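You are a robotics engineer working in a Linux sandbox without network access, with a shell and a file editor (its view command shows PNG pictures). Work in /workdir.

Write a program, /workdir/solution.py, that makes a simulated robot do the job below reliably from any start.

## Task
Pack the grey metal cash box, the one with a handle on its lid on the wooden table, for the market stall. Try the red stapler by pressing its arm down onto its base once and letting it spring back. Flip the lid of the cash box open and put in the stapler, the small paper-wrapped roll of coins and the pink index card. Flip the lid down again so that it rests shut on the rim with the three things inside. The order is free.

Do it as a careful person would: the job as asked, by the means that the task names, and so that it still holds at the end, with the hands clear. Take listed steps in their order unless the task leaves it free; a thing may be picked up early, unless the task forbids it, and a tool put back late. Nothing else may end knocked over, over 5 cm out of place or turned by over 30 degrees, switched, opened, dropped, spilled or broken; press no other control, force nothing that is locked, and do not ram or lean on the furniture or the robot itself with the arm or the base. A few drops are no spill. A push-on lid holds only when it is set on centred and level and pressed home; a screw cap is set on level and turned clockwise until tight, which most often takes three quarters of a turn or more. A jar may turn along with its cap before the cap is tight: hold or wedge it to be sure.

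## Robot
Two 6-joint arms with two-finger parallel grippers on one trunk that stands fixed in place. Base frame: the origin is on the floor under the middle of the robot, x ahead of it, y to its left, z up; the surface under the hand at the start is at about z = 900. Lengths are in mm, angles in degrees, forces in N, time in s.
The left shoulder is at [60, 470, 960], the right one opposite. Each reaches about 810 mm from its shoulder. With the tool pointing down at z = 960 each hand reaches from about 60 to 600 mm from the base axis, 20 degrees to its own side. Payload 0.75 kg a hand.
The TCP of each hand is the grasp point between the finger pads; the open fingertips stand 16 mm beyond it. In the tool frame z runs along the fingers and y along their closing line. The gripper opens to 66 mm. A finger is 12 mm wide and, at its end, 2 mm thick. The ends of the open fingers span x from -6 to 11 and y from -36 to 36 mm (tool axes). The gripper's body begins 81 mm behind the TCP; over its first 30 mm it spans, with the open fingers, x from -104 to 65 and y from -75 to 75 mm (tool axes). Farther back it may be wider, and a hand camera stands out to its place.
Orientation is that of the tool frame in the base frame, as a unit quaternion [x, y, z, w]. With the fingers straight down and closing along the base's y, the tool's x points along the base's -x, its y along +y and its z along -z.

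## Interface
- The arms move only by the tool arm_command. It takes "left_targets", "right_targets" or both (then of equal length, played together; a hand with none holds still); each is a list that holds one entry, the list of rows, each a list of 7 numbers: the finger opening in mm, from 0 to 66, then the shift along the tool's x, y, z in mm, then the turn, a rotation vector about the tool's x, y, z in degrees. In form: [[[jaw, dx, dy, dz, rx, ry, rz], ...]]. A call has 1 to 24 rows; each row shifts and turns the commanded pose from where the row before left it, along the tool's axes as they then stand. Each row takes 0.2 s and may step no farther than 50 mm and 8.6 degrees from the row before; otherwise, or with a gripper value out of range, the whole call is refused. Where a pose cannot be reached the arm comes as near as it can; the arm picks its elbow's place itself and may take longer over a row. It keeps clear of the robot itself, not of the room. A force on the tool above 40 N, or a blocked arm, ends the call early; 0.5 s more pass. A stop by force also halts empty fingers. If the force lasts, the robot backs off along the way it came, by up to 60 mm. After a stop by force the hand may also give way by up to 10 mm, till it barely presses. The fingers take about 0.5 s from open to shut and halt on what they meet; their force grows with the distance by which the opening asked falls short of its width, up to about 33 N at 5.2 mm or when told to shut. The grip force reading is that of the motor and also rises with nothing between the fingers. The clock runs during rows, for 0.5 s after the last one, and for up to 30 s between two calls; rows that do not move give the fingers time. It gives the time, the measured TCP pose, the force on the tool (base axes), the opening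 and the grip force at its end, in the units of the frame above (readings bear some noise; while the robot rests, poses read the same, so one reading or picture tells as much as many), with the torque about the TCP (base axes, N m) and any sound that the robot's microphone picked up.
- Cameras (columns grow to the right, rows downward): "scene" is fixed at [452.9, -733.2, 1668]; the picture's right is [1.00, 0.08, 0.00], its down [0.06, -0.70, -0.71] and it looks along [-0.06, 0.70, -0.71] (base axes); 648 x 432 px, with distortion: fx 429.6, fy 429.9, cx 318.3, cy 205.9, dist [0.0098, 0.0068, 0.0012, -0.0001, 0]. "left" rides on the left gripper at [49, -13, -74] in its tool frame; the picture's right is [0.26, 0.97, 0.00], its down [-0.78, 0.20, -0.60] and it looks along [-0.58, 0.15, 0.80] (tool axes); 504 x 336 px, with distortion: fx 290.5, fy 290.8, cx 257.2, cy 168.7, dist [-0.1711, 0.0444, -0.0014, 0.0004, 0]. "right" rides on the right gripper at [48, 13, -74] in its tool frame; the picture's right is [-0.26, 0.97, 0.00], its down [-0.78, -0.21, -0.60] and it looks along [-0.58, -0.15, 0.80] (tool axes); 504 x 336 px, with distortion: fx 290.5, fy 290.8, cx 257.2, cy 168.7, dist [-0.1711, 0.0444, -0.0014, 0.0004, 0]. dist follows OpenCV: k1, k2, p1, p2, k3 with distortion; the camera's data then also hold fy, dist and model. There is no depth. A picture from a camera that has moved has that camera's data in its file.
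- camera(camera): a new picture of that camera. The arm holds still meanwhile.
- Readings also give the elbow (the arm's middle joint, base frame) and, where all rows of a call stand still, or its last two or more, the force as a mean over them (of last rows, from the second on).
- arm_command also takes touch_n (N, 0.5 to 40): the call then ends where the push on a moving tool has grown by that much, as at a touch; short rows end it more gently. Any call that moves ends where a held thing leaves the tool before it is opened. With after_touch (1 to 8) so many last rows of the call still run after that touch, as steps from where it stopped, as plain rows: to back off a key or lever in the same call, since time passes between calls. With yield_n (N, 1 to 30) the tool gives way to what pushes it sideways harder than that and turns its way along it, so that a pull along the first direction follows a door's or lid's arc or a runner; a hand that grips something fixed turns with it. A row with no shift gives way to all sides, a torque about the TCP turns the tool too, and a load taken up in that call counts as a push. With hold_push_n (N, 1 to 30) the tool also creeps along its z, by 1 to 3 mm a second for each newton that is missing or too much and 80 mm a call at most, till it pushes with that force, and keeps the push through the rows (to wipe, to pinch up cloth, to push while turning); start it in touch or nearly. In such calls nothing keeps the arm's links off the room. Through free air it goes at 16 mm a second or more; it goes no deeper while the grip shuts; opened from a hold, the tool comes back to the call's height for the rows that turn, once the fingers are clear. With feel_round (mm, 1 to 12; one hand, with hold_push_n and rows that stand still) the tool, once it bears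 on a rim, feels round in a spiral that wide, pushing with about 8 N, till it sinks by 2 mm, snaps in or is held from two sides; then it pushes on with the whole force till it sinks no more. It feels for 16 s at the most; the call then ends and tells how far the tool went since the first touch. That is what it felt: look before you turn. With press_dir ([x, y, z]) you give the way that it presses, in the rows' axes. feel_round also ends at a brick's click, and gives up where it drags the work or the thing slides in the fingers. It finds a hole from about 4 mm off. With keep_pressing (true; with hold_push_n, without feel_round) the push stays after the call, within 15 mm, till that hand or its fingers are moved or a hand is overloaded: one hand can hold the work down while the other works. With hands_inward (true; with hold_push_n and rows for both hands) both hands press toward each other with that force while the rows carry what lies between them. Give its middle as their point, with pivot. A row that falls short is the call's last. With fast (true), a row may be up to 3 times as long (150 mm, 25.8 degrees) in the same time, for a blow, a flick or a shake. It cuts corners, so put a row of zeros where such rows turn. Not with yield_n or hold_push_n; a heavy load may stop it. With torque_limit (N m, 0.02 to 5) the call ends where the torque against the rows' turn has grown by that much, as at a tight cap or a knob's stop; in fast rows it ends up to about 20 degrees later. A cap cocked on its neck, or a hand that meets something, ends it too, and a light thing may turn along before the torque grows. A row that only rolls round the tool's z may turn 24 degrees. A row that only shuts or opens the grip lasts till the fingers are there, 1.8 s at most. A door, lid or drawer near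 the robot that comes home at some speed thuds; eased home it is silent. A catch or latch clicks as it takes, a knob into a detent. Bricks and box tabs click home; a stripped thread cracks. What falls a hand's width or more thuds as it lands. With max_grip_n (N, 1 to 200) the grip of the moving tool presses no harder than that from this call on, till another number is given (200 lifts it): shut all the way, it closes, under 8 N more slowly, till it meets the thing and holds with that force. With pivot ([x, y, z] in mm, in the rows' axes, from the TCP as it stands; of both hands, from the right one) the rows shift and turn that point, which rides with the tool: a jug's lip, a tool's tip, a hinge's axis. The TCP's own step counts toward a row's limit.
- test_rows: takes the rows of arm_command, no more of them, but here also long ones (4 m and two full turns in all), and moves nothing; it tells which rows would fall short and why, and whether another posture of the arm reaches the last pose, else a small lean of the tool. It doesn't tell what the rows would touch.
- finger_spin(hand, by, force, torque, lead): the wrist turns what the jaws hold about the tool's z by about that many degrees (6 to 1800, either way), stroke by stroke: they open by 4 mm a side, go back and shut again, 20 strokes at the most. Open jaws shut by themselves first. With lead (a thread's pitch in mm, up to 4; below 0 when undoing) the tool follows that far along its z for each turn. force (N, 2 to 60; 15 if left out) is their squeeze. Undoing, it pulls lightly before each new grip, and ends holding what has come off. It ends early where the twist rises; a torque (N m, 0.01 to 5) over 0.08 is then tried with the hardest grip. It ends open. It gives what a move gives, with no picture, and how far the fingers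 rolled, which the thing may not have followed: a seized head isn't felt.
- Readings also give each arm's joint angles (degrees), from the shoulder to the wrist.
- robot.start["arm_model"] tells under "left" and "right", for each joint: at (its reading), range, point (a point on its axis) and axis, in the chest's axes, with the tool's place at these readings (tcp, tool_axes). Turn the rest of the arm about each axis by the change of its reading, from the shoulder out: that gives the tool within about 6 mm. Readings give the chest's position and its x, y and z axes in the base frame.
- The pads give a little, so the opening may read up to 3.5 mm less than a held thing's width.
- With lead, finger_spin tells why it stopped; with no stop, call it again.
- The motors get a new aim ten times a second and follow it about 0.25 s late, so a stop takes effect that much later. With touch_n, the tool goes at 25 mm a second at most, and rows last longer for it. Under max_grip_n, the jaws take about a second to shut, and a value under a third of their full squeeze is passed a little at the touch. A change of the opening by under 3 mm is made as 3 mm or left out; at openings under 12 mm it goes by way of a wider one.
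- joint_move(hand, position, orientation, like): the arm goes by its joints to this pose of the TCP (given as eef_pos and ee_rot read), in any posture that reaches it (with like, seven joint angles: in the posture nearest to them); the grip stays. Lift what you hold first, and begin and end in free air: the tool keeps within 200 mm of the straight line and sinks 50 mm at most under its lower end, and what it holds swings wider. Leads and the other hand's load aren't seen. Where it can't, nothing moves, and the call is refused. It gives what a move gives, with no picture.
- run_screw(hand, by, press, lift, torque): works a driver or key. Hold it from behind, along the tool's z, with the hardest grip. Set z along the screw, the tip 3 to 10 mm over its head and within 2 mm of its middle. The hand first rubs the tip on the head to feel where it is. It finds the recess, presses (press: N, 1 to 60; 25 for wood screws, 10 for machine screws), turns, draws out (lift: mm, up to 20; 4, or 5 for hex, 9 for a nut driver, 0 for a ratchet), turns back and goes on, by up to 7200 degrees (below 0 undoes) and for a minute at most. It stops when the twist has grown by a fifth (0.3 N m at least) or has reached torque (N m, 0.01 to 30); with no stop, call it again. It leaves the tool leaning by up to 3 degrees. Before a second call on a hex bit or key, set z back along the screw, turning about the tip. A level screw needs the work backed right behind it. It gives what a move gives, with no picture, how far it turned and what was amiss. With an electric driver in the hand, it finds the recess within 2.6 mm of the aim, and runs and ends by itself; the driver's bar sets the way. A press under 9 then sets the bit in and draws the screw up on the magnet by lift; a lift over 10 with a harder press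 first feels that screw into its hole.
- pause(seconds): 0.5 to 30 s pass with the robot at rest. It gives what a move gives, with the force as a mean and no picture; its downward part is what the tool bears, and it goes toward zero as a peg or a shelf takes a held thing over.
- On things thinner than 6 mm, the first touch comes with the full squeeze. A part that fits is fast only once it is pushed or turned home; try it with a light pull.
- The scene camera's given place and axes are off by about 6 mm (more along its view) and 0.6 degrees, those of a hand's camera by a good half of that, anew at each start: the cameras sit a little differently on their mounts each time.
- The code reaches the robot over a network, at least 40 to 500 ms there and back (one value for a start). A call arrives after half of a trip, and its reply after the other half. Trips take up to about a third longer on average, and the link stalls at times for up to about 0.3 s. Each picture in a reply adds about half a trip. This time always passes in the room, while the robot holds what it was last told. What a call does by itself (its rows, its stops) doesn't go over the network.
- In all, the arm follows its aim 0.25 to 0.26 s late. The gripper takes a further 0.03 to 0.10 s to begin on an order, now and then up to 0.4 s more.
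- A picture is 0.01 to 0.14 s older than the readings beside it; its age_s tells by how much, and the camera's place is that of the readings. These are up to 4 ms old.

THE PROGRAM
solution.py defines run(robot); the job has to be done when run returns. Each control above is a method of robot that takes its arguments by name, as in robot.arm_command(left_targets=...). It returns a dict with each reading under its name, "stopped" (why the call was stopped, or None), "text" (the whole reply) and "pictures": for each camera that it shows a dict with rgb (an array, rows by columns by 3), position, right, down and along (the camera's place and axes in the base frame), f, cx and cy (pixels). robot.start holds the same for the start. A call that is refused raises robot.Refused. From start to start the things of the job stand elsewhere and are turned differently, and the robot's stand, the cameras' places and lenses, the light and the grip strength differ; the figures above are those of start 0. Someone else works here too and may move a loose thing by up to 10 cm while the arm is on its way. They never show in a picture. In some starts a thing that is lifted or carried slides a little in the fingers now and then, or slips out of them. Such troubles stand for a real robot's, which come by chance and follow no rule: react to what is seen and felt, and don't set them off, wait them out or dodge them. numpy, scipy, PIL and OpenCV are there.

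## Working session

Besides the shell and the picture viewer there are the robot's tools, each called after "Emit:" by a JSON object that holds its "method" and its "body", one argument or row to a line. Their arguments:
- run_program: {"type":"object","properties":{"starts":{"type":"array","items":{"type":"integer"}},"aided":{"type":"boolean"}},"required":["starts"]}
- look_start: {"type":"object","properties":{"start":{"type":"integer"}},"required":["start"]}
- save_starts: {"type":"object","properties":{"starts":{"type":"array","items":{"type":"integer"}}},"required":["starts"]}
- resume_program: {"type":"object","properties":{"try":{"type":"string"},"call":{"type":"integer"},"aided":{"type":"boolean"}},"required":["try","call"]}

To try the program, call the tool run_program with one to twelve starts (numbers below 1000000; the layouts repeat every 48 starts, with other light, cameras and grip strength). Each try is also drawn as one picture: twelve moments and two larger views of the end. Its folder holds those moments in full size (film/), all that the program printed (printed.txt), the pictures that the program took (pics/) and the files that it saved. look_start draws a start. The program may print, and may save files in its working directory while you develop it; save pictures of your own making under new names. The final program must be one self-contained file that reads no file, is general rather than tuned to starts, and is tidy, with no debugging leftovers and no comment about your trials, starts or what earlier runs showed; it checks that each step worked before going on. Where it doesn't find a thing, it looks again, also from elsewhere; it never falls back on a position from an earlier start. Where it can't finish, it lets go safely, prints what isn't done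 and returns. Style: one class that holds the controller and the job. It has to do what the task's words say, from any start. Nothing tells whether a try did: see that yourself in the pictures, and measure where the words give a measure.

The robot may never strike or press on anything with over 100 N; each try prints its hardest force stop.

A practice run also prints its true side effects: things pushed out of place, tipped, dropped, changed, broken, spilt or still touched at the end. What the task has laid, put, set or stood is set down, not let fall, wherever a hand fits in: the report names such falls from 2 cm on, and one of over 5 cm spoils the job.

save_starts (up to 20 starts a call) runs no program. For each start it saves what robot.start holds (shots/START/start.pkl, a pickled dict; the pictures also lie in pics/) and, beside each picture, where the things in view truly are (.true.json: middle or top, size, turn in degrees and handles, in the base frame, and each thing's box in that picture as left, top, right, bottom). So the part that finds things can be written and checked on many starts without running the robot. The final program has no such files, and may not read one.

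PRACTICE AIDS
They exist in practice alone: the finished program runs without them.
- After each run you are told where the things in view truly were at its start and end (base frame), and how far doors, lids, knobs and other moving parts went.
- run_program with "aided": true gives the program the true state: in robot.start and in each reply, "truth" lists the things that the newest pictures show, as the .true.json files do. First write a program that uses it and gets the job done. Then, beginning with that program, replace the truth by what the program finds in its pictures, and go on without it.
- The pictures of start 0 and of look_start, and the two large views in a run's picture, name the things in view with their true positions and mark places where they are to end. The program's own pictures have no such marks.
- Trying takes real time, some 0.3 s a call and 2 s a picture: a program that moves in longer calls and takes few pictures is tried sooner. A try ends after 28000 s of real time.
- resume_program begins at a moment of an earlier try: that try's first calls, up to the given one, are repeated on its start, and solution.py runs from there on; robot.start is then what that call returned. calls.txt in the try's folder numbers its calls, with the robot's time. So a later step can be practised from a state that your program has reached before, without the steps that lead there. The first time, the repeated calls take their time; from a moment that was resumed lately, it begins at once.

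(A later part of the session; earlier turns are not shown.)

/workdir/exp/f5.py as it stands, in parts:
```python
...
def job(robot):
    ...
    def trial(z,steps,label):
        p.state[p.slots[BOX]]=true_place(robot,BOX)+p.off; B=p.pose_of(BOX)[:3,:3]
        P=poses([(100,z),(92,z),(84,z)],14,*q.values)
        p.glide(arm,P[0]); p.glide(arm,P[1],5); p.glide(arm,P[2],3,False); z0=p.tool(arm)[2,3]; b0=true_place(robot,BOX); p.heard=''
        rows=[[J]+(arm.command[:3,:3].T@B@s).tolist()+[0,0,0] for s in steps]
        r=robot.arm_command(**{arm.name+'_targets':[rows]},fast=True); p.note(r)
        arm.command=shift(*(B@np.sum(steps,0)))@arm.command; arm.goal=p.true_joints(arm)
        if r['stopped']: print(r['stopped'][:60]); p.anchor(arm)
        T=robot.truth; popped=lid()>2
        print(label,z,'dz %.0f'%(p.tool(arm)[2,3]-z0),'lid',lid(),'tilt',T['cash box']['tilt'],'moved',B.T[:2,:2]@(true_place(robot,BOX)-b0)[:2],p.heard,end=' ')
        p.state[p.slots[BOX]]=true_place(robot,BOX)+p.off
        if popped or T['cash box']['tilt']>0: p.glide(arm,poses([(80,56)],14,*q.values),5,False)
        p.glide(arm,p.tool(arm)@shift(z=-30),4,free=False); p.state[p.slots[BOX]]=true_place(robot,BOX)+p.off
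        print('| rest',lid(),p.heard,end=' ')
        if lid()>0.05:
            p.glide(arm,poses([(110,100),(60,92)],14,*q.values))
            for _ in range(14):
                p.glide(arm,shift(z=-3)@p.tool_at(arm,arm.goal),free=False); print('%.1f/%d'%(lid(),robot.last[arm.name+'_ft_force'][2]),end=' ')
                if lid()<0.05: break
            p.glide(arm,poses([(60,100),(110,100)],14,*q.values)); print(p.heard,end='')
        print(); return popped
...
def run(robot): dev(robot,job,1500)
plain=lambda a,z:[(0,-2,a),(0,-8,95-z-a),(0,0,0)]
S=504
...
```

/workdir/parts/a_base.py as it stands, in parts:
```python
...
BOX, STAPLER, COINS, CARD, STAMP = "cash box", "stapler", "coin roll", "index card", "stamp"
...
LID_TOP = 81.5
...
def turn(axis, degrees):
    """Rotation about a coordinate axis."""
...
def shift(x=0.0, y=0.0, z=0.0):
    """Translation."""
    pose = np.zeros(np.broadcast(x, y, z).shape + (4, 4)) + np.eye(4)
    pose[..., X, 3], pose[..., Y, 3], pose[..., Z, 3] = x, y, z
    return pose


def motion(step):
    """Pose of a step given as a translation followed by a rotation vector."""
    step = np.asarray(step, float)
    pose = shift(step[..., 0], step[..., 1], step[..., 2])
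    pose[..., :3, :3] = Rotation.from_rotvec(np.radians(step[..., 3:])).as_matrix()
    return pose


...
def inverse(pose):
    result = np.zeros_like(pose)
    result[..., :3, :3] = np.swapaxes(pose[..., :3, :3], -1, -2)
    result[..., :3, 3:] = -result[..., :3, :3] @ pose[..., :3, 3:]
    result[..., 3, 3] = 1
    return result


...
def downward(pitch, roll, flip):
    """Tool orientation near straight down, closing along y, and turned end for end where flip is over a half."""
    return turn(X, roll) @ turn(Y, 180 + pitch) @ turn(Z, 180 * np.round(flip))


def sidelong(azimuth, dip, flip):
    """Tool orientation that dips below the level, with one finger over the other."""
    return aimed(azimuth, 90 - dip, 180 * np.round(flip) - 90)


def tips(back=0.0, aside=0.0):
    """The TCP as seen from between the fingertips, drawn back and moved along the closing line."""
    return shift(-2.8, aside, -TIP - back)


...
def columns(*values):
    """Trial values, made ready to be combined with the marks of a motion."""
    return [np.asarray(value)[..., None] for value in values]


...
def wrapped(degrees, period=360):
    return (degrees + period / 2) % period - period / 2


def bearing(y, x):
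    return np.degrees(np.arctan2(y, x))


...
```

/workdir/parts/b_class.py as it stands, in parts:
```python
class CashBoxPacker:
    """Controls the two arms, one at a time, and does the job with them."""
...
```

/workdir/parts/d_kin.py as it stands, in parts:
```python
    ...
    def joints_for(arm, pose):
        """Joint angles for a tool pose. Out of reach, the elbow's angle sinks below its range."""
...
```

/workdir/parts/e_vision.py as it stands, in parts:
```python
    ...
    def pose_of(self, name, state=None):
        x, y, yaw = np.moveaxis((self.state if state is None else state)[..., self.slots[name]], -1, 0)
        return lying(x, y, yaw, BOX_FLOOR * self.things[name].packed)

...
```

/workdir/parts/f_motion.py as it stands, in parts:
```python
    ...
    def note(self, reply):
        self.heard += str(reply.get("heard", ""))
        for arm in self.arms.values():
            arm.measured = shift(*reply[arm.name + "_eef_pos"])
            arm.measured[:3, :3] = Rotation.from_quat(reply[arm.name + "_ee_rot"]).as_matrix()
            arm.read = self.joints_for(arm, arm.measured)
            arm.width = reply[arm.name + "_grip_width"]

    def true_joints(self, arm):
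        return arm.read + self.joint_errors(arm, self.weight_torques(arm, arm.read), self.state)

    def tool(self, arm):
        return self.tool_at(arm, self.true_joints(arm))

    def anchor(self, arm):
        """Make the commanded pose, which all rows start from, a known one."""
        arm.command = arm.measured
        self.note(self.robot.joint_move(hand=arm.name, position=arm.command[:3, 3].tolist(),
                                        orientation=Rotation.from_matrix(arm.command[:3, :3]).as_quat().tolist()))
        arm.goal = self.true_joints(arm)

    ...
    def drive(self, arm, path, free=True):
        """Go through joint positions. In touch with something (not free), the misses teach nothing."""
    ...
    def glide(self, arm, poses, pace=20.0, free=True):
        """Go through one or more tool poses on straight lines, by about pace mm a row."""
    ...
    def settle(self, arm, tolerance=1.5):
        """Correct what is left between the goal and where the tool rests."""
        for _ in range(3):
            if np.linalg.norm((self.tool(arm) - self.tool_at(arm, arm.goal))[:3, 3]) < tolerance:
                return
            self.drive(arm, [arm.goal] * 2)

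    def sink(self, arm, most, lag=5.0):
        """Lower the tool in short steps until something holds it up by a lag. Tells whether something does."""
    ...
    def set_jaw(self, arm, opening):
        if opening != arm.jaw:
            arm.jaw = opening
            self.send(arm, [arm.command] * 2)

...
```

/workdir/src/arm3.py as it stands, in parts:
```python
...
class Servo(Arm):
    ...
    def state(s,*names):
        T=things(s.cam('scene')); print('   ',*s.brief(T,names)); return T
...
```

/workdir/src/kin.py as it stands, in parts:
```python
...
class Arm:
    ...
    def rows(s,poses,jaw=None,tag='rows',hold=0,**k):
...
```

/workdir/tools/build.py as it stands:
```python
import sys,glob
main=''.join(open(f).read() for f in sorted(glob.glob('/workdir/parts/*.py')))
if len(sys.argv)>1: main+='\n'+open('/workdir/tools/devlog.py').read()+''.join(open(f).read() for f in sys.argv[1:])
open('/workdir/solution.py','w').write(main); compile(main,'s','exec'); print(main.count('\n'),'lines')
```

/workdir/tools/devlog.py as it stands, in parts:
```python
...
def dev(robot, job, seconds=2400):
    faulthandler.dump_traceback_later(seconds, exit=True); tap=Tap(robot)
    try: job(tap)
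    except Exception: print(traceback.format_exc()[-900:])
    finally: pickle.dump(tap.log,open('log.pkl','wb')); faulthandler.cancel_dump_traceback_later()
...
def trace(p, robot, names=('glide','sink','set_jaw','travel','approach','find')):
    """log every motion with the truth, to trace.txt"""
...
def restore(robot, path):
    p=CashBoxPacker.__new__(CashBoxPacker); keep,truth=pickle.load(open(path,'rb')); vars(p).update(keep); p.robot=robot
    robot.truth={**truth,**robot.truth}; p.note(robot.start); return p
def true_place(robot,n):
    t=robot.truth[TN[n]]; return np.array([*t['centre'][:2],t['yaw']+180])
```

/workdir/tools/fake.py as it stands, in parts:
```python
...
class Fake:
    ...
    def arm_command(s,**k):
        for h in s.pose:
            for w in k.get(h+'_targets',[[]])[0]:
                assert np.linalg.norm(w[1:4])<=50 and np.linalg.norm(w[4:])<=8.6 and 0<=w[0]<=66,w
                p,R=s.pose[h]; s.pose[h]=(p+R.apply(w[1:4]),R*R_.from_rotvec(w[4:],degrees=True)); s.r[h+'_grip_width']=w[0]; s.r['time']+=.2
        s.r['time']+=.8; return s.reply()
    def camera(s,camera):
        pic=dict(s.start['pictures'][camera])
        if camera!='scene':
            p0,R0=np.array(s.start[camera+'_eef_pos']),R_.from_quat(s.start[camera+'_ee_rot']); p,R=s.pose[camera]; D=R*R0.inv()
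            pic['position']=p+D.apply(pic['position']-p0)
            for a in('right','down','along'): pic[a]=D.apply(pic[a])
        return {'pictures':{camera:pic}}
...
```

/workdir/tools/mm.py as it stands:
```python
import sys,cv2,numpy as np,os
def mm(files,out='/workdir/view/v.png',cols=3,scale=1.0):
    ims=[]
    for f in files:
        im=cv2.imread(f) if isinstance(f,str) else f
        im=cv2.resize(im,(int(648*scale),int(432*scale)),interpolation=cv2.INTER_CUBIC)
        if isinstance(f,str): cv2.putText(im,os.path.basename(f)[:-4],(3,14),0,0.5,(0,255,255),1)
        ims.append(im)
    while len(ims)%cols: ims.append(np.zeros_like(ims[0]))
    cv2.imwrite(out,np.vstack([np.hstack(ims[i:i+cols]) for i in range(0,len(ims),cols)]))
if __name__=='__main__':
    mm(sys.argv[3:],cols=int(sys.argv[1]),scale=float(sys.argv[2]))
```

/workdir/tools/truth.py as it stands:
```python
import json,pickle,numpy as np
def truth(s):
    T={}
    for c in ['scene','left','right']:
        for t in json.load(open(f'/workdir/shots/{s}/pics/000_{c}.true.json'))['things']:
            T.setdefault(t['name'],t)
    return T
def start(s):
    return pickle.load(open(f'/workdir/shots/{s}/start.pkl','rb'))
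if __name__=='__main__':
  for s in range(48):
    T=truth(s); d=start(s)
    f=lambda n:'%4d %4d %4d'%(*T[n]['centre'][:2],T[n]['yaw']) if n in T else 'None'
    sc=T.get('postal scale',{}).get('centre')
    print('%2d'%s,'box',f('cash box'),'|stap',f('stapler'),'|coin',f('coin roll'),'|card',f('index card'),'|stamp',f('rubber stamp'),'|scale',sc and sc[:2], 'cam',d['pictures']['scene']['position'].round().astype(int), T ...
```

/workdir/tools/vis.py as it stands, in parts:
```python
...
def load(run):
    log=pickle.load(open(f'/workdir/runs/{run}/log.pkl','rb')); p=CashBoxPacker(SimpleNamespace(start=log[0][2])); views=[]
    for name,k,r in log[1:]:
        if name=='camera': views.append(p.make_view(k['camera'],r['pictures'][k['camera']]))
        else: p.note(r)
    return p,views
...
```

```bash
cd /workdir
cat > exp/g2.py <<'E'
import glob
def job(robot):
    p=restore(robot,glob.glob('/workdir/runs/029_start%d/state_*.pkl'%S)[0]); trace(p,robot); q=p.q; arm=q.arm; D=p.D
    def poses(turns,backs,along,pitch,flip):
        along,pitch,flip=columns(along,pitch,flip)
        return p.pose_of(BOX)@turn(Z,np.array(turns))@shift(along,0,LID_TOP+5*abs(np.sin(np.radians(pitch))))@downward(pitch,0,flip)@tips(np.array(backs))
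    for D,R,up,rate,n in TRIALS:
        p.state[p.slots[BOX]]=true_place(robot,BOX)+p.off
        b0=true_place(robot,BOX); P=poses([0,0],[40,0],*q.values)
        def say(t): print('%.0f'%t,wrapped(true_place(robot,BOX)-b0),'w',arm.width,'F',np.round(robot.last[arm.name+'_ft_force']).astype(int),'dz%.0f'%(p.tool(arm)[2,3]-held[2,3]),'lid',robot.truth['cash box lid']['now'])
        p.set_jaw(arm,26); p.glide(arm,P[0]); p.glide(arm,shift(z=11)@P[1]); p.settle(arm,1.0); p.sink(arm,21,3); p.set_jaw(arm,0)
        held=p.tool(arm); box=p.pose_of(BOX); print('trial',D,R,up,rate,n,arm.width)
        N=int(abs(D)/rate); k=np.arange(1,N+2*n+1); t=np.minimum(k/N,1)*D; r=R*np.clip(np.minimum(k,k[-1]-k)/3,0,1); a=np.sign(D)*2*np.pi*k/n
        way=shift(r*np.cos(a),r*np.sin(a),up)@box@turn(Z,t)@inverse(box)@held
        try:
            for i in range(0,len(k),16):
                p.drive(arm,p.joints_for(arm,way[i:i+16]),False); say(t[i:i+16][-1])
        except Setback as e: print(str(e)[:70]); say(0)
        p.set_jaw(arm,26); p.glide(arm,p.tool(arm)@shift(z=-40),free=False)
def run(robot): dev(robot,job,1500)
S=22
TRIALS=[(48,20,3,1.5,8),(-48,14,6,1.5,6)]
E
python3 tools/build.py exp/g2.py
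```

```text
1472 lines
```

Emit:
{"method": "resume_program", "body": {
  "try": "029_start22",
  "call": 20,
  "aided": true
}}

```text
start 22: the program ran to its end; ended at 110 s after 33 calls; force stops 0; side effects: none; picture: runs/030_start22/film.png
truly, at the start (base frame, mm): stapler arm middle [367.0, -149.0, 941.0], turned to -0.0 degrees (shut 0.0, open 9.0); cash box lid middle [607.0, -276.0, 976.0], turned to -0.0 degrees (shut 0.0, open 105.0); stapler middle [367.0, -148.0, 916.0], turned -70.0 degrees; cash box middle [607.0, -278.0, 926.0], turned 173.0 degrees; coin roll middle [358.0, -332.0, 912.0], turned -96.0 degrees; index card middle [349.0, 98.0, 901.0], turned 6.0 degrees; rubber stamp middle [350.0, -576.0, 939.0], turned 90.0 degrees; bulb box middle [624.0, 735.0, 1005.0], turned -92.0 degrees
truly, at the end (base frame, mm): stapler arm middle [367.0, -149.0, 941.0], turned to -0.0 degrees (shut 0.0, open 9.0); cash box lid middle [602.0, -282.0, 976.0], turned to -0.0 degrees (shut 0.0, open 105.0); stapler middle [367.0, -148.0, 916.0], turned -70.0 degrees; cash box middle [602.0, -284.0, 927.0], turned 171.0 degrees; coin roll middle [358.0, -332.0, 912.0], turned -96.0 degrees; index card middle [349.0, 98.0, 901.0], turned 6.0 degrees; badge press ram middle [705.0, -506.0, 1046.0], slid to -0.0 (shut 0.0, open 75.0); badge press middle [750.0, -506.0, 995.0], turned -90.0 degrees; binding punch middle [675.0, 6.0, 942.0], turned -90.0 degrees; badge press hand lever middle [791.0, -536.0, 1213.0], turned to -0.0 degrees (shut 0.0, open 85.0); binding punch punch lever middle [808.0, 5.0, 1138.0], turned to -0.0 degrees (shut 0.0, open 70.0); thread spool middle [755.0, -255.0, 1443.0], turned -93.0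 degrees; thread spool middle [756.0, -296.0, 1443.0], turned -92.0 degrees; thread spool middle [750.0, -336.0, 1443.0], turned -88.0 degrees; bulb box middle [624.0, 735.0, 1005.0], turned -92.0 degrees
truly, parts that move: stapler arm turns from 0 (shut) to 9 (open) degrees: -0 at the start, -0 to -0 on the way, -0 at the end; cash box lid turns from 0 (shut) to 105 (open) degrees: -0 at the start, -0 to -0 on the way, -0 at the end; hand vacuum power button slides from 0 (shut) to 2 (open) mm: -0 at the start, -0 to -0 on the way, -0 at the end; badge press ram slides from 0 (shut) to 75 (open) mm: -0 at the start, -0 to -0 on the way, -0 at the end; badge press hand lever turns from 0 (shut) to 85 (open) degrees: -0 at the start, -0 to -0 on the way, -0 at the end; binding punch punch lever turns from 0 (shut) to 70 (open) degrees: -0 at the start, -0 to -0 on the way, -0 at the end
trial 48 20 3 1.5 8 7.7
24 [22. -6. 23.] w 7.8 F [-26 -10  -8] dz0 lid 0.0
48 [ 20. -12.  46.] w 7.8 F [-29 -12  -7] dz0 lid -0.0
48 [  0. -11.  47.] w 7.8 F [23 -1  5] dz0 lid -0.0
trial -48 14 6 1.5 6 7.7
-24 [ -7.   7. -25.] w 7.8 F [-24 -12  -9] dz0 lid -0.0
-48 [-10.  -5. -48.] w 7.8 F [26 12 -1] dz0 lid -0.0
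-48 [ -5.   5. -49.] w 7.7 F [29 12  2] dz1 lid -0.0
```

```bash
cd /workdir
sed -i 's/^S=22/S=9/; s/^TRIALS=.*/TRIALS=[(50,10,4,2,6),(-50,6,4,2,6),(50,14,4,3.5,6),(-50,10,0,2,6)]/' exp/g2.py; python3 tools/build.py exp/g2.py
```

```text
1472 lines
```

Emit:
{"method": "resume_program", "body": {
  "try": "029_start9",
  "call": 21,
  "aided": true
}}

```text
start 9: the program ran to its end; ended at 94 s after 28 calls; force stops 0; side effects: none; picture: runs/031_start9/film.png
truly, at the start (base frame, mm): stapler arm middle [367.0, 32.0, 941.0], turned to -0.0 degrees (shut 0.0, open 9.0); cash box lid middle [594.0, -106.0, 976.0], turned to -0.0 degrees (shut 0.0, open 105.0); stapler middle [367.0, 33.0, 916.0], turned -87.0 degrees; cash box middle [594.0, -108.0, 926.0], turned 170.0 degrees; coin roll middle [347.0, -165.0, 912.0], turned 142.0 degrees; index card middle [392.0, 183.0, 901.0], turned -6.0 degrees; rubber stamp middle [350.0, -380.0, 939.0], turned 90.0 degrees; postal scale middle [420.0, -610.0, 909.0], turned -90.0 degrees; postal scale tare button middle [334.0, -665.0, 919.0], slid to -0.0 (shut 0.0, open 2.0); badge press ram middle [705.0, -310.0, 1046.0], slid to -0.0 (shut 0.0, open 75.0)
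truly, at the end (base frame, mm): stapler arm middle [367.0, 32.0, 941.0], turned to -0.0 degrees (shut 0.0, open 9.0); cash box lid middle [585.0, -113.0, 976.0], turned to -0.0 degrees (shut 0.0, open 105.0); stapler middle [367.0, 33.0, 916.0], turned -87.0 degrees; cash box middle [586.0, -115.0, 927.0], turned -160.0 degrees; coin roll middle [347.0, -165.0, 912.0], turned 142.0 degrees; index card middle [392.0, 183.0, 901.0], turned -6.0 degrees; badge press ram middle [705.0, -310.0, 1046.0], slid to -0.0 (shut 0.0, open 75.0); badge press middle [750.0, -310.0, 995.0], turned -90.0 degrees; binding punch middle [675.0, 200.0, 942.0], turned -90.0 degrees; rubber stamp middle [350.0, -380.0, 939.0], turned 90.0 degrees; badge press hand lever middle [791.0, -340.0, 1213.0], turned to -0.0 degrees (shut 0.0, open 85.0); binding punch punch lever middle [809.0, 200.0, 1138.0], turned to -0.0 degrees (shut 0.0, open 70.0)
truly, parts that move: stapler arm turns from 0 (shut) to 9 (open) degrees: -0 at the start, -0 to -0 on the way, -0 at the end; cash box lid turns from 0 (shut) to 105 (open) degrees: -0 at the start, -0 to -0 on the way, -0 at the end; postal scale tare button slides from 0 (shut) to 2 (open) mm: -0 at the start, -0 to -0 on the way, -0 at the end; badge press ram slides from 0 (shut) to 75 (open) mm: -0 at the start, -0 to -0 on the way, -0 at the end; badge press hand lever turns from 0 (shut) to 85 (open) degrees: -0 at the start, -0 to -0 on the way, -0 at the end; binding punch punch lever turns from 0 (shut) to 70 (open) degrees: -0 at the start, -0 to -0 on the way, -0 at the end
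trial 50 10 4 2 6 7.6
32 [-9. -9. 22.] w 9.2 F [16 17 -2] dz0 lid -0.0
stopped in row 9 (right hand): the held thing left the tool; the comma
0 [-7. -9. 30.] w 0.0 F [-2  0  0] dz3 lid -0.0
trial -50 6 4 2 6 0.0
-32 [0. 0. 0.] w 0.0 F [-14 -18  -4] dz5 lid -0.0
-50 [0. 0. 0.] w 0.0 F [13 14  0] dz12 lid -0.0
-50 [0. 0. 0.] w 0.0 F [ 8 10  2] dz3 lid -0.0
Traceback (most recent call last):
  File "solution.py", line 1413, in dev
    try: job(tap)
         ~~~^^^^^
  File "solution.py", line 1469, in job
    p.set_jaw(arm,26); p.glide(arm,p.tool(arm)@shift(z=-40),free=False)
                       ~~~~~~~^^^^^^^^^^^^^^^^^^^^^^^^^^^^^^^^^^^^^^^^^
  File "solution.py", line 1426, in g
    try: return f(arm,*a,**k)
                ~^^^^^^^^^^^^
  File "solution.py", line 720, in glide
    raise Setback("the way is out of reach")
<run_path>.Setback: the way is out of reach
```

```bash
cd /workdir; python3 - <<'E'
s=open('exp/g2.py').read()
s=s.replace("for D,R,up,rate,n in TRIALS:","for D,R,R2,up,rate,n in TRIALS:")
s=s.replace("way=shift(r*np.cos(a),r*np.sin(a),up)@box","u=bearing(*(box[:2,3]-arm.shoulder[:2])[::-1]); way=turn(Z,u)@shift(r*R2/R*np.cos(a),r*np.sin(a),up)@turn(Z,-u)@shift(*DR*t[None]/50)@box")
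s=s.replace("print('trial',D,R,up","print('trial',D,R,R2,up")
s=s.replace("p.set_jaw(arm,26); p.glide(arm,p.tool(arm)@shift(z=-40),free=False)","p.set_jaw(arm,26); p.glide(arm,shift(z=15)@p.tool(arm),free=False)")
s=s.replace("p.glide(arm,P[0]); ","")
s=s[:s.index('S=9')]+"S=9\nDR=np.array([[-10],[-15],[0]])\nTRIALS=[(50,18,18,4,1.4,6),(-50,24,0,4,1.4,6),(50,20,8,7,1.6,5),(-50,16,16,0,1.6,5)]\n"
open('exp/g2.py','w').write(s)
E
python3 tools/build.py exp/g2.py
```

```text
1473 lines
```

Emit:
{"method": "resume_program", "body": {
  "try": "029_start9",
  "call": 21,
  "aided": true
}}

```text
start 9: the program ran to its end; ended at 154 s after 58 calls; force stops 0; side effects: none; picture: runs/032_start9/film.png
truly, at the start (base frame, mm): stapler arm middle [367.0, 32.0, 941.0], turned to -0.0 degrees (shut 0.0, open 9.0); cash box lid middle [594.0, -106.0, 976.0], turned to -0.0 degrees (shut 0.0, open 105.0); stapler middle [367.0, 33.0, 916.0], turned -87.0 degrees; cash box middle [594.0, -108.0, 926.0], turned 170.0 degrees; coin roll middle [347.0, -165.0, 912.0], turned 142.0 degrees; index card middle [392.0, 183.0, 901.0], turned -6.0 degrees; rubber stamp middle [350.0, -380.0, 939.0], turned 90.0 degrees; postal scale middle [420.0, -610.0, 909.0], turned -90.0 degrees; postal scale tare button middle [334.0, -665.0, 919.0], slid to -0.0 (shut 0.0, open 2.0); badge press ram middle [705.0, -310.0, 1046.0], slid to -0.0 (shut 0.0, open 75.0)
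truly, at the end (base frame, mm): stapler arm middle [367.0, 32.0, 941.0], turned to -0.0 degrees (shut 0.0, open 9.0); cash box lid middle [585.0, -115.0, 976.0], turned to -0.0 degrees (shut 0.0, open 105.0); stapler middle [367.0, 33.0, 916.0], turned -87.0 degrees; cash box middle [585.0, -117.0, 927.0], turned 176.0 degrees; coin roll middle [347.0, -165.0, 912.0], turned 142.0 degrees; index card middle [392.0, 183.0, 901.0], turned -6.0 degrees; badge press ram middle [705.0, -310.0, 1046.0], slid to -0.0 (shut 0.0, open 75.0); badge press middle [750.0, -310.0, 995.0], turned -90.0 degrees; rubber stamp middle [350.0, -380.0, 939.0], turned 90.0 degrees; binding punch middle [675.0, 200.0, 942.0], turned -90.0 degrees; badge press hand lever middle [791.0, -340.0, 1213.0], turned to -0.0 degrees (shut 0.0, open 85.0); binding punch punch lever middle [809.0, 200.0, 1138.0], turned to -0.0 degrees (shut 0.0, open 70.0)
truly, parts that move: stapler arm turns from 0 (shut) to 9 (open) degrees: -0 at the start, -0 to -0 on the way, -0 at the end; cash box lid turns from 0 (shut) to 105 (open) degrees: -0 at the start, -0 to -0 on the way, -0 at the end; postal scale tare button slides from 0 (shut) to 2 (open) mm: -0 at the start, -0 to -0 on the way, -0 at the end; badge press ram slides from 0 (shut) to 75 (open) mm: -0 at the start, -0 to -0 on the way, -0 at the end; badge press hand lever turns from 0 (shut) to 85 (open) degrees: -0 at the start, -0 to -0 on the way, -0 at the end; binding punch punch lever turns from 0 (shut) to 70 (open) degrees: -0 at the start, -0 to -0 on the way, -0 at the end
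trial 50 18 18 4 1.4 6 7.9
23 [ -9. -15.  25.] w 7.9 F [-18  -9  -4] dz-0 lid 0.0
46 [-23. -15.  45.] w 7.9 F [22 12 -2] dz-1 lid -0.0
50 [-15. -19.  51.] w 7.9 F [-19 -11  -4] dz-1 lid -0.0
trial -50 24 0 4 1.4 6 7.6
-23 [  2.  17. -18.] w 8.6 F [-10 -17  -3] dz1 lid -0.0
-46 [ 12.  14. -36.] w 8.6 F [-19 -12  -3] dz2 lid -0.0
-50 [  9.  16. -45.] w 7.9 F [20 22  0] dz3 lid -0.0
trial 50 20 8 7 1.6 5 7.9
26 [-9. -9. 24.] w 7.9 F [21 11  0] dz-0 lid 0.0
50 [-18. -19.  49.] w 7.9 F [23 11  0] dz-1 lid 0.0
50 [-11. -24.  50.] w 7.9 F [24 12  0] dz-1 lid -0.0
trial -50 16 16 0 1.6 5 7.9
-26 [ 13.  10. -23.] w 7.9 F [16 19  0] dz0 lid 0.0
-50 [  4.   5. -48.] w 7.9 F [18 19 -1] dz1 lid 0.0
-50 [  9.  18. -50.] w 7.9 F [20 20  1] dz1 lid -0.0
```

```bash
cd /workdir
cd tools; cat ../runs/028_start504/printed.txt; cat > an8.py <<'E'
from vis import *
for run in sorted(glob.glob('/workdir/runs/027_*'))+glob.glob('/workdir/runs/022_*'):
    log=pickle.load(open(run+'/log.pkl','rb')); p=CashBoxPacker(SimpleNamespace(start=log[0][2])); arm=p.arms['right']; cmd=None
    for name,k,r in log[1:]:
        if name=='joint_move' and k['hand']=='right': cmd=shift(*k['position']); cmd[:3,:3]=Rotation.from_quat(k['orientation']).as_matrix()
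        if name=='arm_command' and 'right_targets' in k:
            for w in k['right_targets'][0]: cmd=cmd@motion(w[1:])
            p.note(r)
            if r['stopped']: cmd=arm.measured
            if k.get('fast'):
                T={t['name']:t for t in r['truth']}
                print(run[-8:],'lid',T.get('cash box lid',{}).get('now'),'tilt',T.get('cash box',{}).get('tilt'),'lag',p.joints_for(arm,cmd)-arm.read,'q',arm.read[3:5].round(),'dz %.0f'%(cmd-arm.measured)[2,3],'F',np.round(r['right_ft_force']),np.round(r['right_torque'],1))
E
python3 an8.py
```

```text
plain 149 22 dz 75 lid 14.4 tilt 0 moved [-0.8 -3. ]  | rest -0.0 click 
plain 135 22 dz 78 lid -0.0 tilt 0 moved [-0.8 -3. ]  | rest -0.0  
plain 149 38 dz 62 lid -0.0 tilt 0 moved [-2.9 -3.1]  | rest -0.0  
rev 149 46 dz 36 lid 0.0 tilt 9 moved [-0.1 -6. ]  | rest -0.0  
start120 lid 7.7 tilt 0 lag [ 0.7 -2.2 -1.5  0.7 -0.1  0.4] q [80. 56.] dz 30 F [ -2.  -6. -10.] [0.1 0.1 0.3]
start168 lid 0.1 tilt 6 lag [ 0.7 -3.2 -0.2  1.6 -0.4 -0.8] q [83. 63.] dz 33 F [ -3.  -5. -13.] [0.2 0.1 0.3]
start168 lid -0.0 tilt 0 lag [ 0.2 -1.5 -1.3  0.2 -0.3  0.4] q [84. 63.] dz 21 F [ 4. -0. -3.] [0.  0.  0.3]
start168 lid 15.5 tilt 0 lag [ 0.6 -0.8  1.1  1.5 -0.1 -1.5] q [83. 62.] dz 5 F [ 6. -4.  4.] [-0.3  0.1  0.4]
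start216 lid 0.1 tilt 6 lag [ 0.5 -2.7 -1.5  0.9  0.1  0.2] q [79. 67.] dz 35 F [ -3.  -3. -13.] [-0.  -0.  -0.2]
start216 lid 0.0 tilt 8 lag [ 0.7 -2.7 -0.6  0.9  0.3  0.1] q [79. 65.] dz 30 F [ 2. -5. -6.] [-0.1  0.1  0.3]
start216 lid -0.0 tilt 0 lag [ 0.3 -1.3  0.5  0.6 -0.4 -0.2] q [79. 66.] dz 10 F [9. 0. 4.] [-0.1  0.1  0.4]
start216 lid 15.8 tilt 0 lag [ 0.2 -0.8  1.3  1.4  0.1 -1.2] q [78. 67.] dz 4 F [ 3. -5.  5.] [-0.3  0.1  0.4]
start264 lid 8.1 tilt 0 lag [ 0.7 -2.3 -1.1  0.7  0.1 -0. ] q [84. 63.] dz 28 F [ -3.  -8. -10.] [0.1 0.1 0.2]
start360 lid 0.1 tilt 6 lag [ 0.5 -2.8 -1.3  0.8  0.1  0.5] q [80. 52.] dz 35 F [ -2.  -6. -12.] [0.1 0.2 0.3]
start360 lid -0.0 tilt 0 lag [ 0.4 -1.1 -1.5  0.5 -0.2  0.2] q [81. 50.] dz 21 F [-2. -3. -4.] [-0.   0.1  0.3]
start360 lid 16.9 tilt 0 lag [ 0.3 -0.7  1.1  1.4 -0.1 -1.2] q [80. 50.] dz 2 F [ 4. -4.  6.] [-0.3  0.1  0.4]
start408 lid 9.2 tilt 0 lag [ 0.8 -2.  -1.   0.8 -0.1 -0.1] q [79. 57.] dz 26 F [-2. -5. -9.] [0.1 0.  0.2]
start456 lid 8.7 tilt 0 lag [ 0.4 -2.3 -0.8  0.6  0.2 -0.5] q [80. 60.] dz 26 F [ -3.  -7. -10.] [0.1 0.1 0.2]
start504 lid 0.0 tilt 7 lag [ 0.3 -2.8 -1.   1.   0.4  0. ] q [81. 63.] dz 33 F [ -1.  -5. -12.] [0.1 0.1 0.2]
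start504 lid -0.0 tilt 0 lag [ 0.  -1.7 -0.3  0.7 -0.  -0.6] q [82. 62.] dz 19 F [ 1. -1. -4.] [-0.   0.1  0.4]
start504 lid -0.0 tilt 0 lag [-0.1 -1.   0.8  0.5 -0.1 -0.4] q [82. 61.] dz 6 F [5. 1. 4.] [-0.   0.   0.3]
start504 lid 15.2 tilt 0 lag [ 0.7 -0.9  1.1  1.4 -0.5 -0.9] q [81. 62.] dz 5 F [ 3. -4.  6.] [-0.3  0.1  0.4]
_start72 lid -0.0 tilt 0 lag [ 0.2 -1.9 -1.1 -0.1  0.   0.4] q [79. 56.] dz 24 F [-2. -2. -8.] [0.2 0.1 0.2]
_start72 lid -0.0 tilt 0 lag [-0.  -0.5 -1.   0.5 -0.  -0.2] q [79. 55.] dz 12 F [ 3. -0.  0.] [-0.   0.1  0.3]
_start72 lid -0.0 tilt 0 lag [-0.   0.2  0.3  1.  -0.2 -1.1] q [78. 56.] dz -1 F [ 4. -1.  6.] [-0.   0.1  0.3]
_start72 lid -0.0 tilt 0 lag [-0.   0.  -0.1  0.4 -0.  -0.1] q [78. 55.] dz 2 F [ 4. -2.  6.] [-0.   0.1  0.3]
_start43 lid 0.1 tilt 5 lag [-0.7 -3.6 -1.  -0.9  0.3 -0.2] q [-67.  79.] dz 39 F [ -1.   2. -14.] [ 0.2 -0.   0.4]
_start43 lid 7.4 tilt 0 lag [-0.8 -2.7 -0.8 -1.   0.3  0. ] q [-67.  79.] dz 32 F [ -5.   2. -10.] [-0.  -0.   0.1]
_start15 lid 0.1 tilt 8 lag [ 0.2 -2.4 -1.5  0.2  0.2 -0.7] q [-110.   39.] dz 27 F [ -0.   2. -18.] [-0.1 -0.4 -0.3]
_start15 lid 0.1 tilt 8 lag [ 1.  -1.6 -1.9  1.3  1.1 -1.4] q [-114.   35.] dz 26 F [ -4.   2. -14.] [-0.1 -0.2 -0.3]
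_start15 lid 14.3 tilt 0 lag [ 0.2 -0.2 -0.8  0.2  0.6 -0.3] q [-113.   34.] dz 8 F [-15.  -5.  -1.] [ 0.   0.1 -0.3]
```

```bash
cd /workdir; ls runs/027_start504/*.pkl; python3 - <<'E'
s=open('exp/f5.py').read()
s=s.replace("""        rows=[[J]+(arm.command[:3,:3].T@B@s).tolist()+[0,0,0] for s in steps]
""","""        rows=[]; C=arm.command
        for s in steps:
            s=list(s)+[0,J][len(s)-3:]; w=np.r_[C[:3,:3].T@B@s[:3],C[:3,:3].T@B@[s[3],0,0]]; rows.append([float(s[4])]+w.tolist()); C=C@motion(w)
""").replace("arm.command=shift(*(B@np.sum(steps,0)))@arm.command;","arm.command=C;")
s=s.replace("        p.state[p.slots[BOX]]=true_place(robot,BOX)+p.off\n        if popped","        if label in PICS: robot.camera(camera=arm.name); PICS.remove(label)\n        p.state[p.slots[BOX]]=true_place(robot,BOX)+p.off\n        if popped")
s=s[:s.index('plain=lambda')]+'''S=504
PICS=['plain','low','weak']
TRIALS=[('plain',22,lambda a,z:[(0,-2,a),(0,-8,95-z-a),(0,0,0)],(149,)),
 ('weak',22,lambda a,z:[(0,-2,a),(0,-8,0),(0,0,0)],(75,)),
 ('low',22,lambda a,z:[(0,-2,a),(0,-8,95-z-a),(0,0,0)],(125,)),
 ('hold',22,lambda a,z:[(0,-2,a),(0,0,0),(0,-8,95-z-a),(0,0,0)],(130,115)),
 ('up',22,lambda a,z:[(0,-2,a,-22),(0,-8,95-z-a,22),(0,0,0)],(130,115,100)),
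 ('down',22,lambda a,z:[(0,-2,a,15),(0,-8,95-z-a,-15),(0,0,0)],(130,115,100)),
 ('in',22,lambda a,z:[(0,-18,a),(0,8,95-z-a),(0,0,0)],(130,115,100)),
 ('jaw',22,lambda a,z:[(0,0,-8,0,50),(0,-2,a,0,20),(0,-8,103-z-a),(0,0,0)],(130,115))]
'''
open('exp/g3.py','w').write(s)
E
python3 tools/build.py exp/g3.py
```

```text
runs/027_start504/log.pkl
runs/027_start504/state_19.pkl
1495 lines
```

Emit:
{"method": "resume_program", "body": {
  "try": "027_start504",
  "call": 19,
  "aided": true
}}

```text
start 504: the program ran to its end; ended at 141 s after 50 calls; force stops 0; side effects: none; picture: runs/033_start504/film.png
truly, at the start (base frame, mm): stapler arm middle [433.0, 118.0, 941.0], turned to -0.0 degrees (shut 0.0, open 9.0); cash box lid middle [490.0, -80.0, 976.0], turned to -0.0 degrees (shut 0.0, open 105.0); stapler middle [434.0, 117.0, 916.0], turned 138.0 degrees; cash box middle [490.0, -78.0, 926.0], turned -3.0 degrees; coin roll middle [410.0, -239.0, 912.0], turned 27.0 degrees; index card middle [437.0, 279.0, 901.0], turned 164.0 degrees; rubber stamp middle [400.0, -330.0, 939.0], turned 90.0 degrees; postal scale tare button middle [384.0, -615.0, 919.0], slid to -0.0 (shut 0.0, open 2.0); postal scale middle [470.0, -560.0, 909.0], turned -90.0 degrees; microwave door middle [56.0, -658.0, 1001.0], turned to 0.0 degrees (shut 0.0, open 100.0); outgoing parcel middle [500.0, -800.0, 934.0], turned 90.0 degrees
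truly, at the end (base frame, mm): stapler arm middle [433.0, 118.0, 941.0], turned to -0.0 degrees (shut 0.0, open 9.0); cash box lid middle [494.0, -51.0, 976.0], turned to -0.0 degrees (shut 0.0, open 105.0); stapler middle [434.0, 117.0, 916.0], turned 138.0 degrees; cash box middle [494.0, -49.0, 927.0], turned -2.0 degrees; coin roll middle [407.0, -236.0, 912.0], turned 33.0 degrees; index card middle [437.0, 279.0, 901.0], turned 164.0 degrees; rubber stamp middle [400.0, -330.0, 939.0], turned 90.0 degrees; badge press ram middle [755.0, -260.0, 1046.0], slid to -0.0 (shut 0.0, open 75.0); badge press middle [800.0, -260.0, 995.0], turned -90.0 degrees; postal scale middle [470.0, -560.0, 909.0], turned -90.0 degrees; badge press hand lever middle [841.0, -290.0, 1213.0], turned to -0.0 degrees (shut 0.0, open 85.0)
truly, parts that move: stapler arm turns from 0 (shut) to 9 (open) degrees: -0 at the start, -0 to -0 on the way, -0 at the end; cash box lid turns from 0 (shut) to 105 (open) degrees: -0 at the start, -0 to 14.3 on the way, -0 at the end; postal scale tare button slides from 0 (shut) to 2 (open) mm: -0 at the start, -0 to -0 on the way, -0 at the end; microwave door turns from 0 (shut) to 100 (open) degrees: 0 at the start, 0 to 0 on the way, 0 at the end; badge press ram slides from 0 (shut) to 75 (open) mm: -0 at the start, -0 to -0 on the way, -0 at the end; badge press hand lever turns from 0 (shut) to 85 (open) degrees: -0 at the start, -0 to -0 on the way, -0 at the end
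plain 149 22 dz 73 lid 14.3 tilt 0 moved [-0.8 -3. ]  | rest -0.0 click 
weak 75 22 dz 48 lid 0.0 tilt 6 moved [ 0.2 -4. ]  | rest -0.0  
low 125 22 dz 73 lid -0.0 tilt 0 moved [-0.9 -2.1]  | rest -0.0  
hold 130 22 dz 77 lid -0.0 tilt 0 moved [-0.9 -1.1] click | rest -0.0 click 
up 130 22 dz 47 lid 0.1 tilt 5 moved [-0.8 -4. ]  | rest -0.0  
down 130 22 dz 74 lid 13.9 tilt 0 moved [-0.9 -4. ]  | rest -0.0 click 
down 115 22 dz 75 lid -0.0 tilt 0 moved [0. 0.]  | rest -0.0  
in 130 22 dz 59 lid 0.1 tilt 9 moved [-0.8 -5. ]  | rest -0.0  
jaw 130 22 dz 71 lid -0.0 tilt 0 moved [-1.9 -2.1]  | rest -0.0
```

```bash
cd /workdir
ls runs/033_start504/pics | tail -8; python3 tools/mm.py 3 0.8 $(ls runs/033_start504/pics/*right.png | tail -3)
```

```text
026_right.json
026_right.png
```

View /workdir/view/v.png

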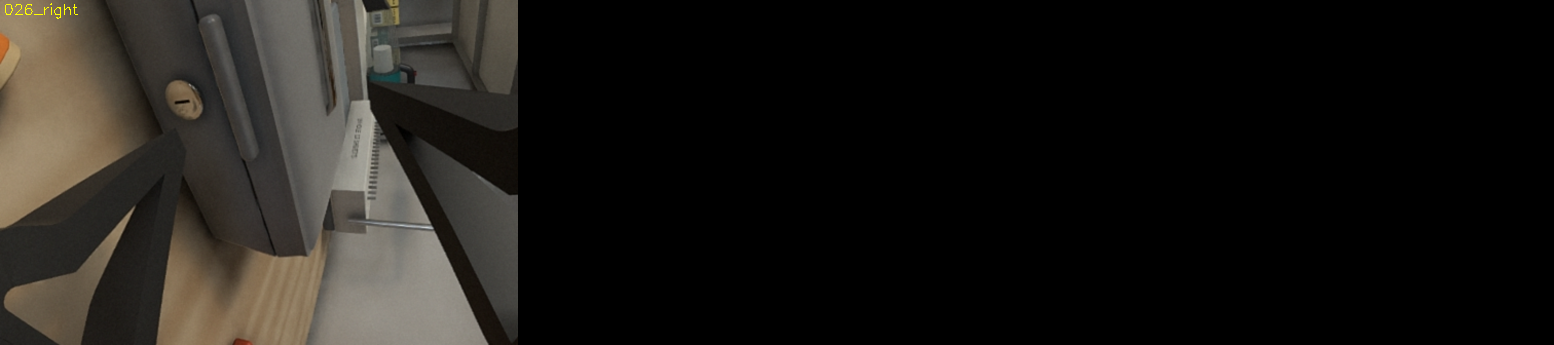

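```bash
cd /workdir; python3 - <<'E'
s=open('exp/g3.py').read()
s=s.replace("if label in PICS: robot.camera(camera=arm.name); PICS.remove(label)","robot.camera(camera=arm.name)")
s=s[:s.index('TRIALS=[')]+'''TRIALS=[('down',22,lambda a,z:[(0,-2,a,15),(0,-20,95-z-a,-15),(0,0,0)],(149,)),
 ('in',22,lambda a,z:[(0,-2,a),(0,-20,95-z-a),(0,0,0)],(105,)),
 ('low',22,lambda a,z:[(0,-2,a),(0,-20,95-z-a),(0,0,0)],(130,)),
 ('plain',22,lambda a,z:[(0,-2,a),(0,-20,95-z-a),(0,0,0)],(149,)),
 ('down25',22,lambda a,z:[(0,-2,a,25),(0,-20,95-z-a,-25),(0,0,0)],(149,115))]
'''
open('exp/g3.py','w').write(s)
E
python3 tools/build.py exp/g3.py
```

```text
1492 lines
```

Emit:
{"method": "resume_program", "body": {
  "try": "027_start504",
  "call": 19,
  "aided": true
}}

```text
start 504: the program ran to its end; ended at 96 s after 31 calls; force stops 0; side effects: none; picture: runs/034_start504/film.png
truly, at the start (base frame, mm): stapler arm middle [433.0, 118.0, 941.0], turned to -0.0 degrees (shut 0.0, open 9.0); cash box lid middle [490.0, -80.0, 976.0], turned to -0.0 degrees (shut 0.0, open 105.0); stapler middle [434.0, 117.0, 916.0], turned 138.0 degrees; cash box middle [490.0, -78.0, 926.0], turned -3.0 degrees; coin roll middle [410.0, -239.0, 912.0], turned 27.0 degrees; index card middle [437.0, 279.0, 901.0], turned 164.0 degrees; rubber stamp middle [400.0, -330.0, 939.0], turned 90.0 degrees; postal scale tare button middle [384.0, -615.0, 919.0], slid to -0.0 (shut 0.0, open 2.0); postal scale middle [470.0, -560.0, 909.0], turned -90.0 degrees; microwave door middle [56.0, -658.0, 1001.0], turned to 0.0 degrees (shut 0.0, open 100.0); outgoing parcel middle [500.0, -800.0, 934.0], turned 90.0 degrees
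truly, at the end (base frame, mm): stapler arm middle [433.0, 118.0, 941.0], turned to -0.0 degrees (shut 0.0, open 9.0); cash box lid middle [493.0, -57.0, 976.0], turned to -0.0 degrees (shut 0.0, open 105.0); stapler middle [434.0, 117.0, 916.0], turned 138.0 degrees; cash box middle [494.0, -55.0, 927.0], turned -3.0 degrees; coin roll middle [408.0, -239.0, 912.0], turned 28.0 degrees; index card middle [437.0, 279.0, 901.0], turned 164.0 degrees; rubber stamp middle [400.0, -330.0, 939.0], turned 90.0 degrees; badge press ram middle [755.0, -260.0, 1046.0], slid to -0.0 (shut 0.0, open 75.0); badge press middle [800.0, -260.0, 995.0], turned -90.0 degrees; badge press hand lever middle [841.0, -290.0, 1213.0], turned to -0.0 degrees (shut 0.0, open 85.0); postal scale middle [470.0, -560.0, 909.0], turned -90.0 degrees
truly, parts that move: stapler arm turns from 0 (shut) to 9 (open) degrees: -0 at the start, -0 to -0 on the way, -0 at the end; cash box lid turns from 0 (shut) to 105 (open) degrees: -0 at the start, -0 to -0 on the way, -0 at the end; postal scale tare button slides from 0 (shut) to 2 (open) mm: -0 at the start, -0 to -0 on the way, -0 at the end; microwave door turns from 0 (shut) to 100 (open) degrees: 0 at the start, 0 to 0 on the way, 0 at the end; badge press ram slides from 0 (shut) to 75 (open) mm: -0 at the start, -0 to -0 on the way, -0 at the end; badge press hand lever turns from 0 (shut) to 85 (open) degrees: -0 at the start, -0 to -0 on the way, -0 at the end
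down 149 22 dz 76 lid -0.0 tilt 0 moved [-0.1  1. ] click | rest -0.0 click 
in 105 22 dz 57 lid 0.0 tilt 9 moved [ -1.3 -14.1]  | rest -0.0  
low 130 22 dz 76 lid -0.0 tilt 0 moved [-0.8 -2.1]  | rest -0.0  
plain 149 22 dz 71 lid -0.0 tilt 0 moved [-0.6 -5.1]  | rest -0.0  
down25 149 22 dz 76 lid -0.0 tilt 0 moved [-1.  -0.1]  | rest -0.0
```

```bash
cd /workdir; python3 tools/mm.py 3 0.75 $(ls runs/034_start504/pics/*right.png | tail -6)
```

```text
(no output)
```

View /workdir/view/v.png

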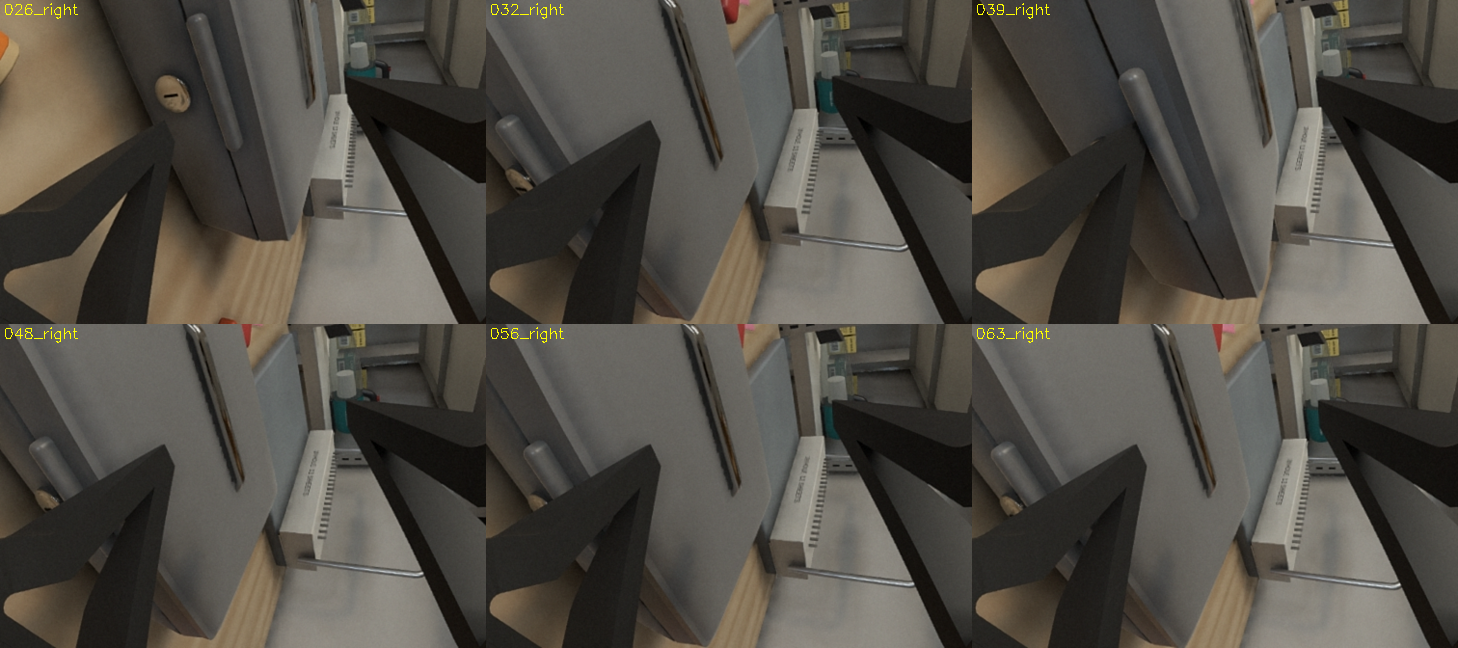

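```bash
cd /workdir; cat > exp/g4.py <<'E'
import glob
def job(robot):
    p=restore(robot,glob.glob('/workdir/runs/027_start%d/state_*.pkl'%S)[0]); p.tray_side=0; trace(p,robot); q=p.q; arm=q.arm; J=66.0
    def poses(marks,along,az,dip,flip):
        y,z=np.transpose(marks); along,az,dip,flip=columns(along,az,dip,flip)
        return p.pose_of(BOX)@shift(along,y,z)@sidelong(az-90,dip,flip)@tips(0,(2*np.round(flip)-1)*J/2)
    lid=lambda: robot.truth['cash box lid']['now']
    def sync(): p.state[p.slots[BOX]]=true_place(robot,BOX)+p.off
    def trial(z,y,dip,steps,pic):
        sync(); B=p.pose_of(BOX)[:3,:3]; v=(q.values[0],dip,q.values[2])
        P=poses([(100,z),(92,z),(y,z)],18,*v)
        p.glide(arm,P[0]); p.glide(arm,P[1],5); b0=true_place(robot,BOX); p.glide(arm,P[2],3,False); t0=(inverse(p.pose_of(BOX))@p.tool(arm)@inverse(tips(0,(2*np.round(v[2])-1)*J/2)))[1:3,3]; p.heard=''
        rows=[]; C=arm.command
        for s in steps:
            s=list(s)+[0,J][len(s)-2:]; w=np.r_[C[:3,:3].T@B@[0,*s[:2]],C[:3,:3].T@B@[s[2],0,0]]; rows.append([float(s[3])]+w.tolist()); C=C@motion(w)
        r=robot.arm_command(**{arm.name+'_targets':[rows]},fast=True); p.note(r)
        arm.command=C; arm.goal=p.true_joints(arm)
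        if r['stopped']: print(r['stopped'][:60]); p.anchor(arm)
        T=robot.truth; popped=lid()>2; tilt=T['cash box']['tilt']
        out='%s(%.0f,%.0f|%.0f)'%('POP' if popped else 'lost' if 'click' in p.heard else 'tip' if tilt else 'no',*t0,(B.T[:2,:2]@(true_place(robot,BOX)-b0)[:2])[1])
        if popped and pic[0]: robot.camera(camera=arm.name); pic[0]-=1
        sync()
        if popped or tilt>0: p.glide(arm,poses([(80,56)],18,*v),8,False)
        p.glide(arm,p.tool(arm)@shift(z=-42),8,free=False)
        return out+('!' if lid()>0.05 else '')
    pic=[1]
    for label,z,y,dip,steps in TRIALS: print(label,*[trial(z,y,dip,steps,pic) for _ in range(N)])
def run(robot): dev(robot,job,1500)
S=504; N=2
TRIALS=[('plain',22,83,19,[(-2,149),(-14,-76),(0,0)]),
 ('pre15',22,83,19,[(0,15),(-2,149),(-16,-91),(0,0)]),
 ('pre15 in8',22,83,19,[(0,15),(-8,149),(-10,-91),(0,0)]),
 ('pre15 y79',22,79,19,[(0,15),(-2,149),(-12,-91),(0,0)]),
 ('pre15 a125',22,81,19,[(0,15),(-4,125),(-12,-67),(0,0)]),
 ('pre28 a125',22,81,19,[(0,28),(-4,125),(-12,-80),(0,0)]),
 ('jaw a125',22,81,19,[(0,15),(-4,125,0,20),(-12,-67),(0,0)]),
 ('z18 a125',17,81,17,[(0,15),(-4,125),(-12,-62),(0,0)]),
]
E
python3 tools/build.py exp/g4.py
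```

```text
1488 lines
```

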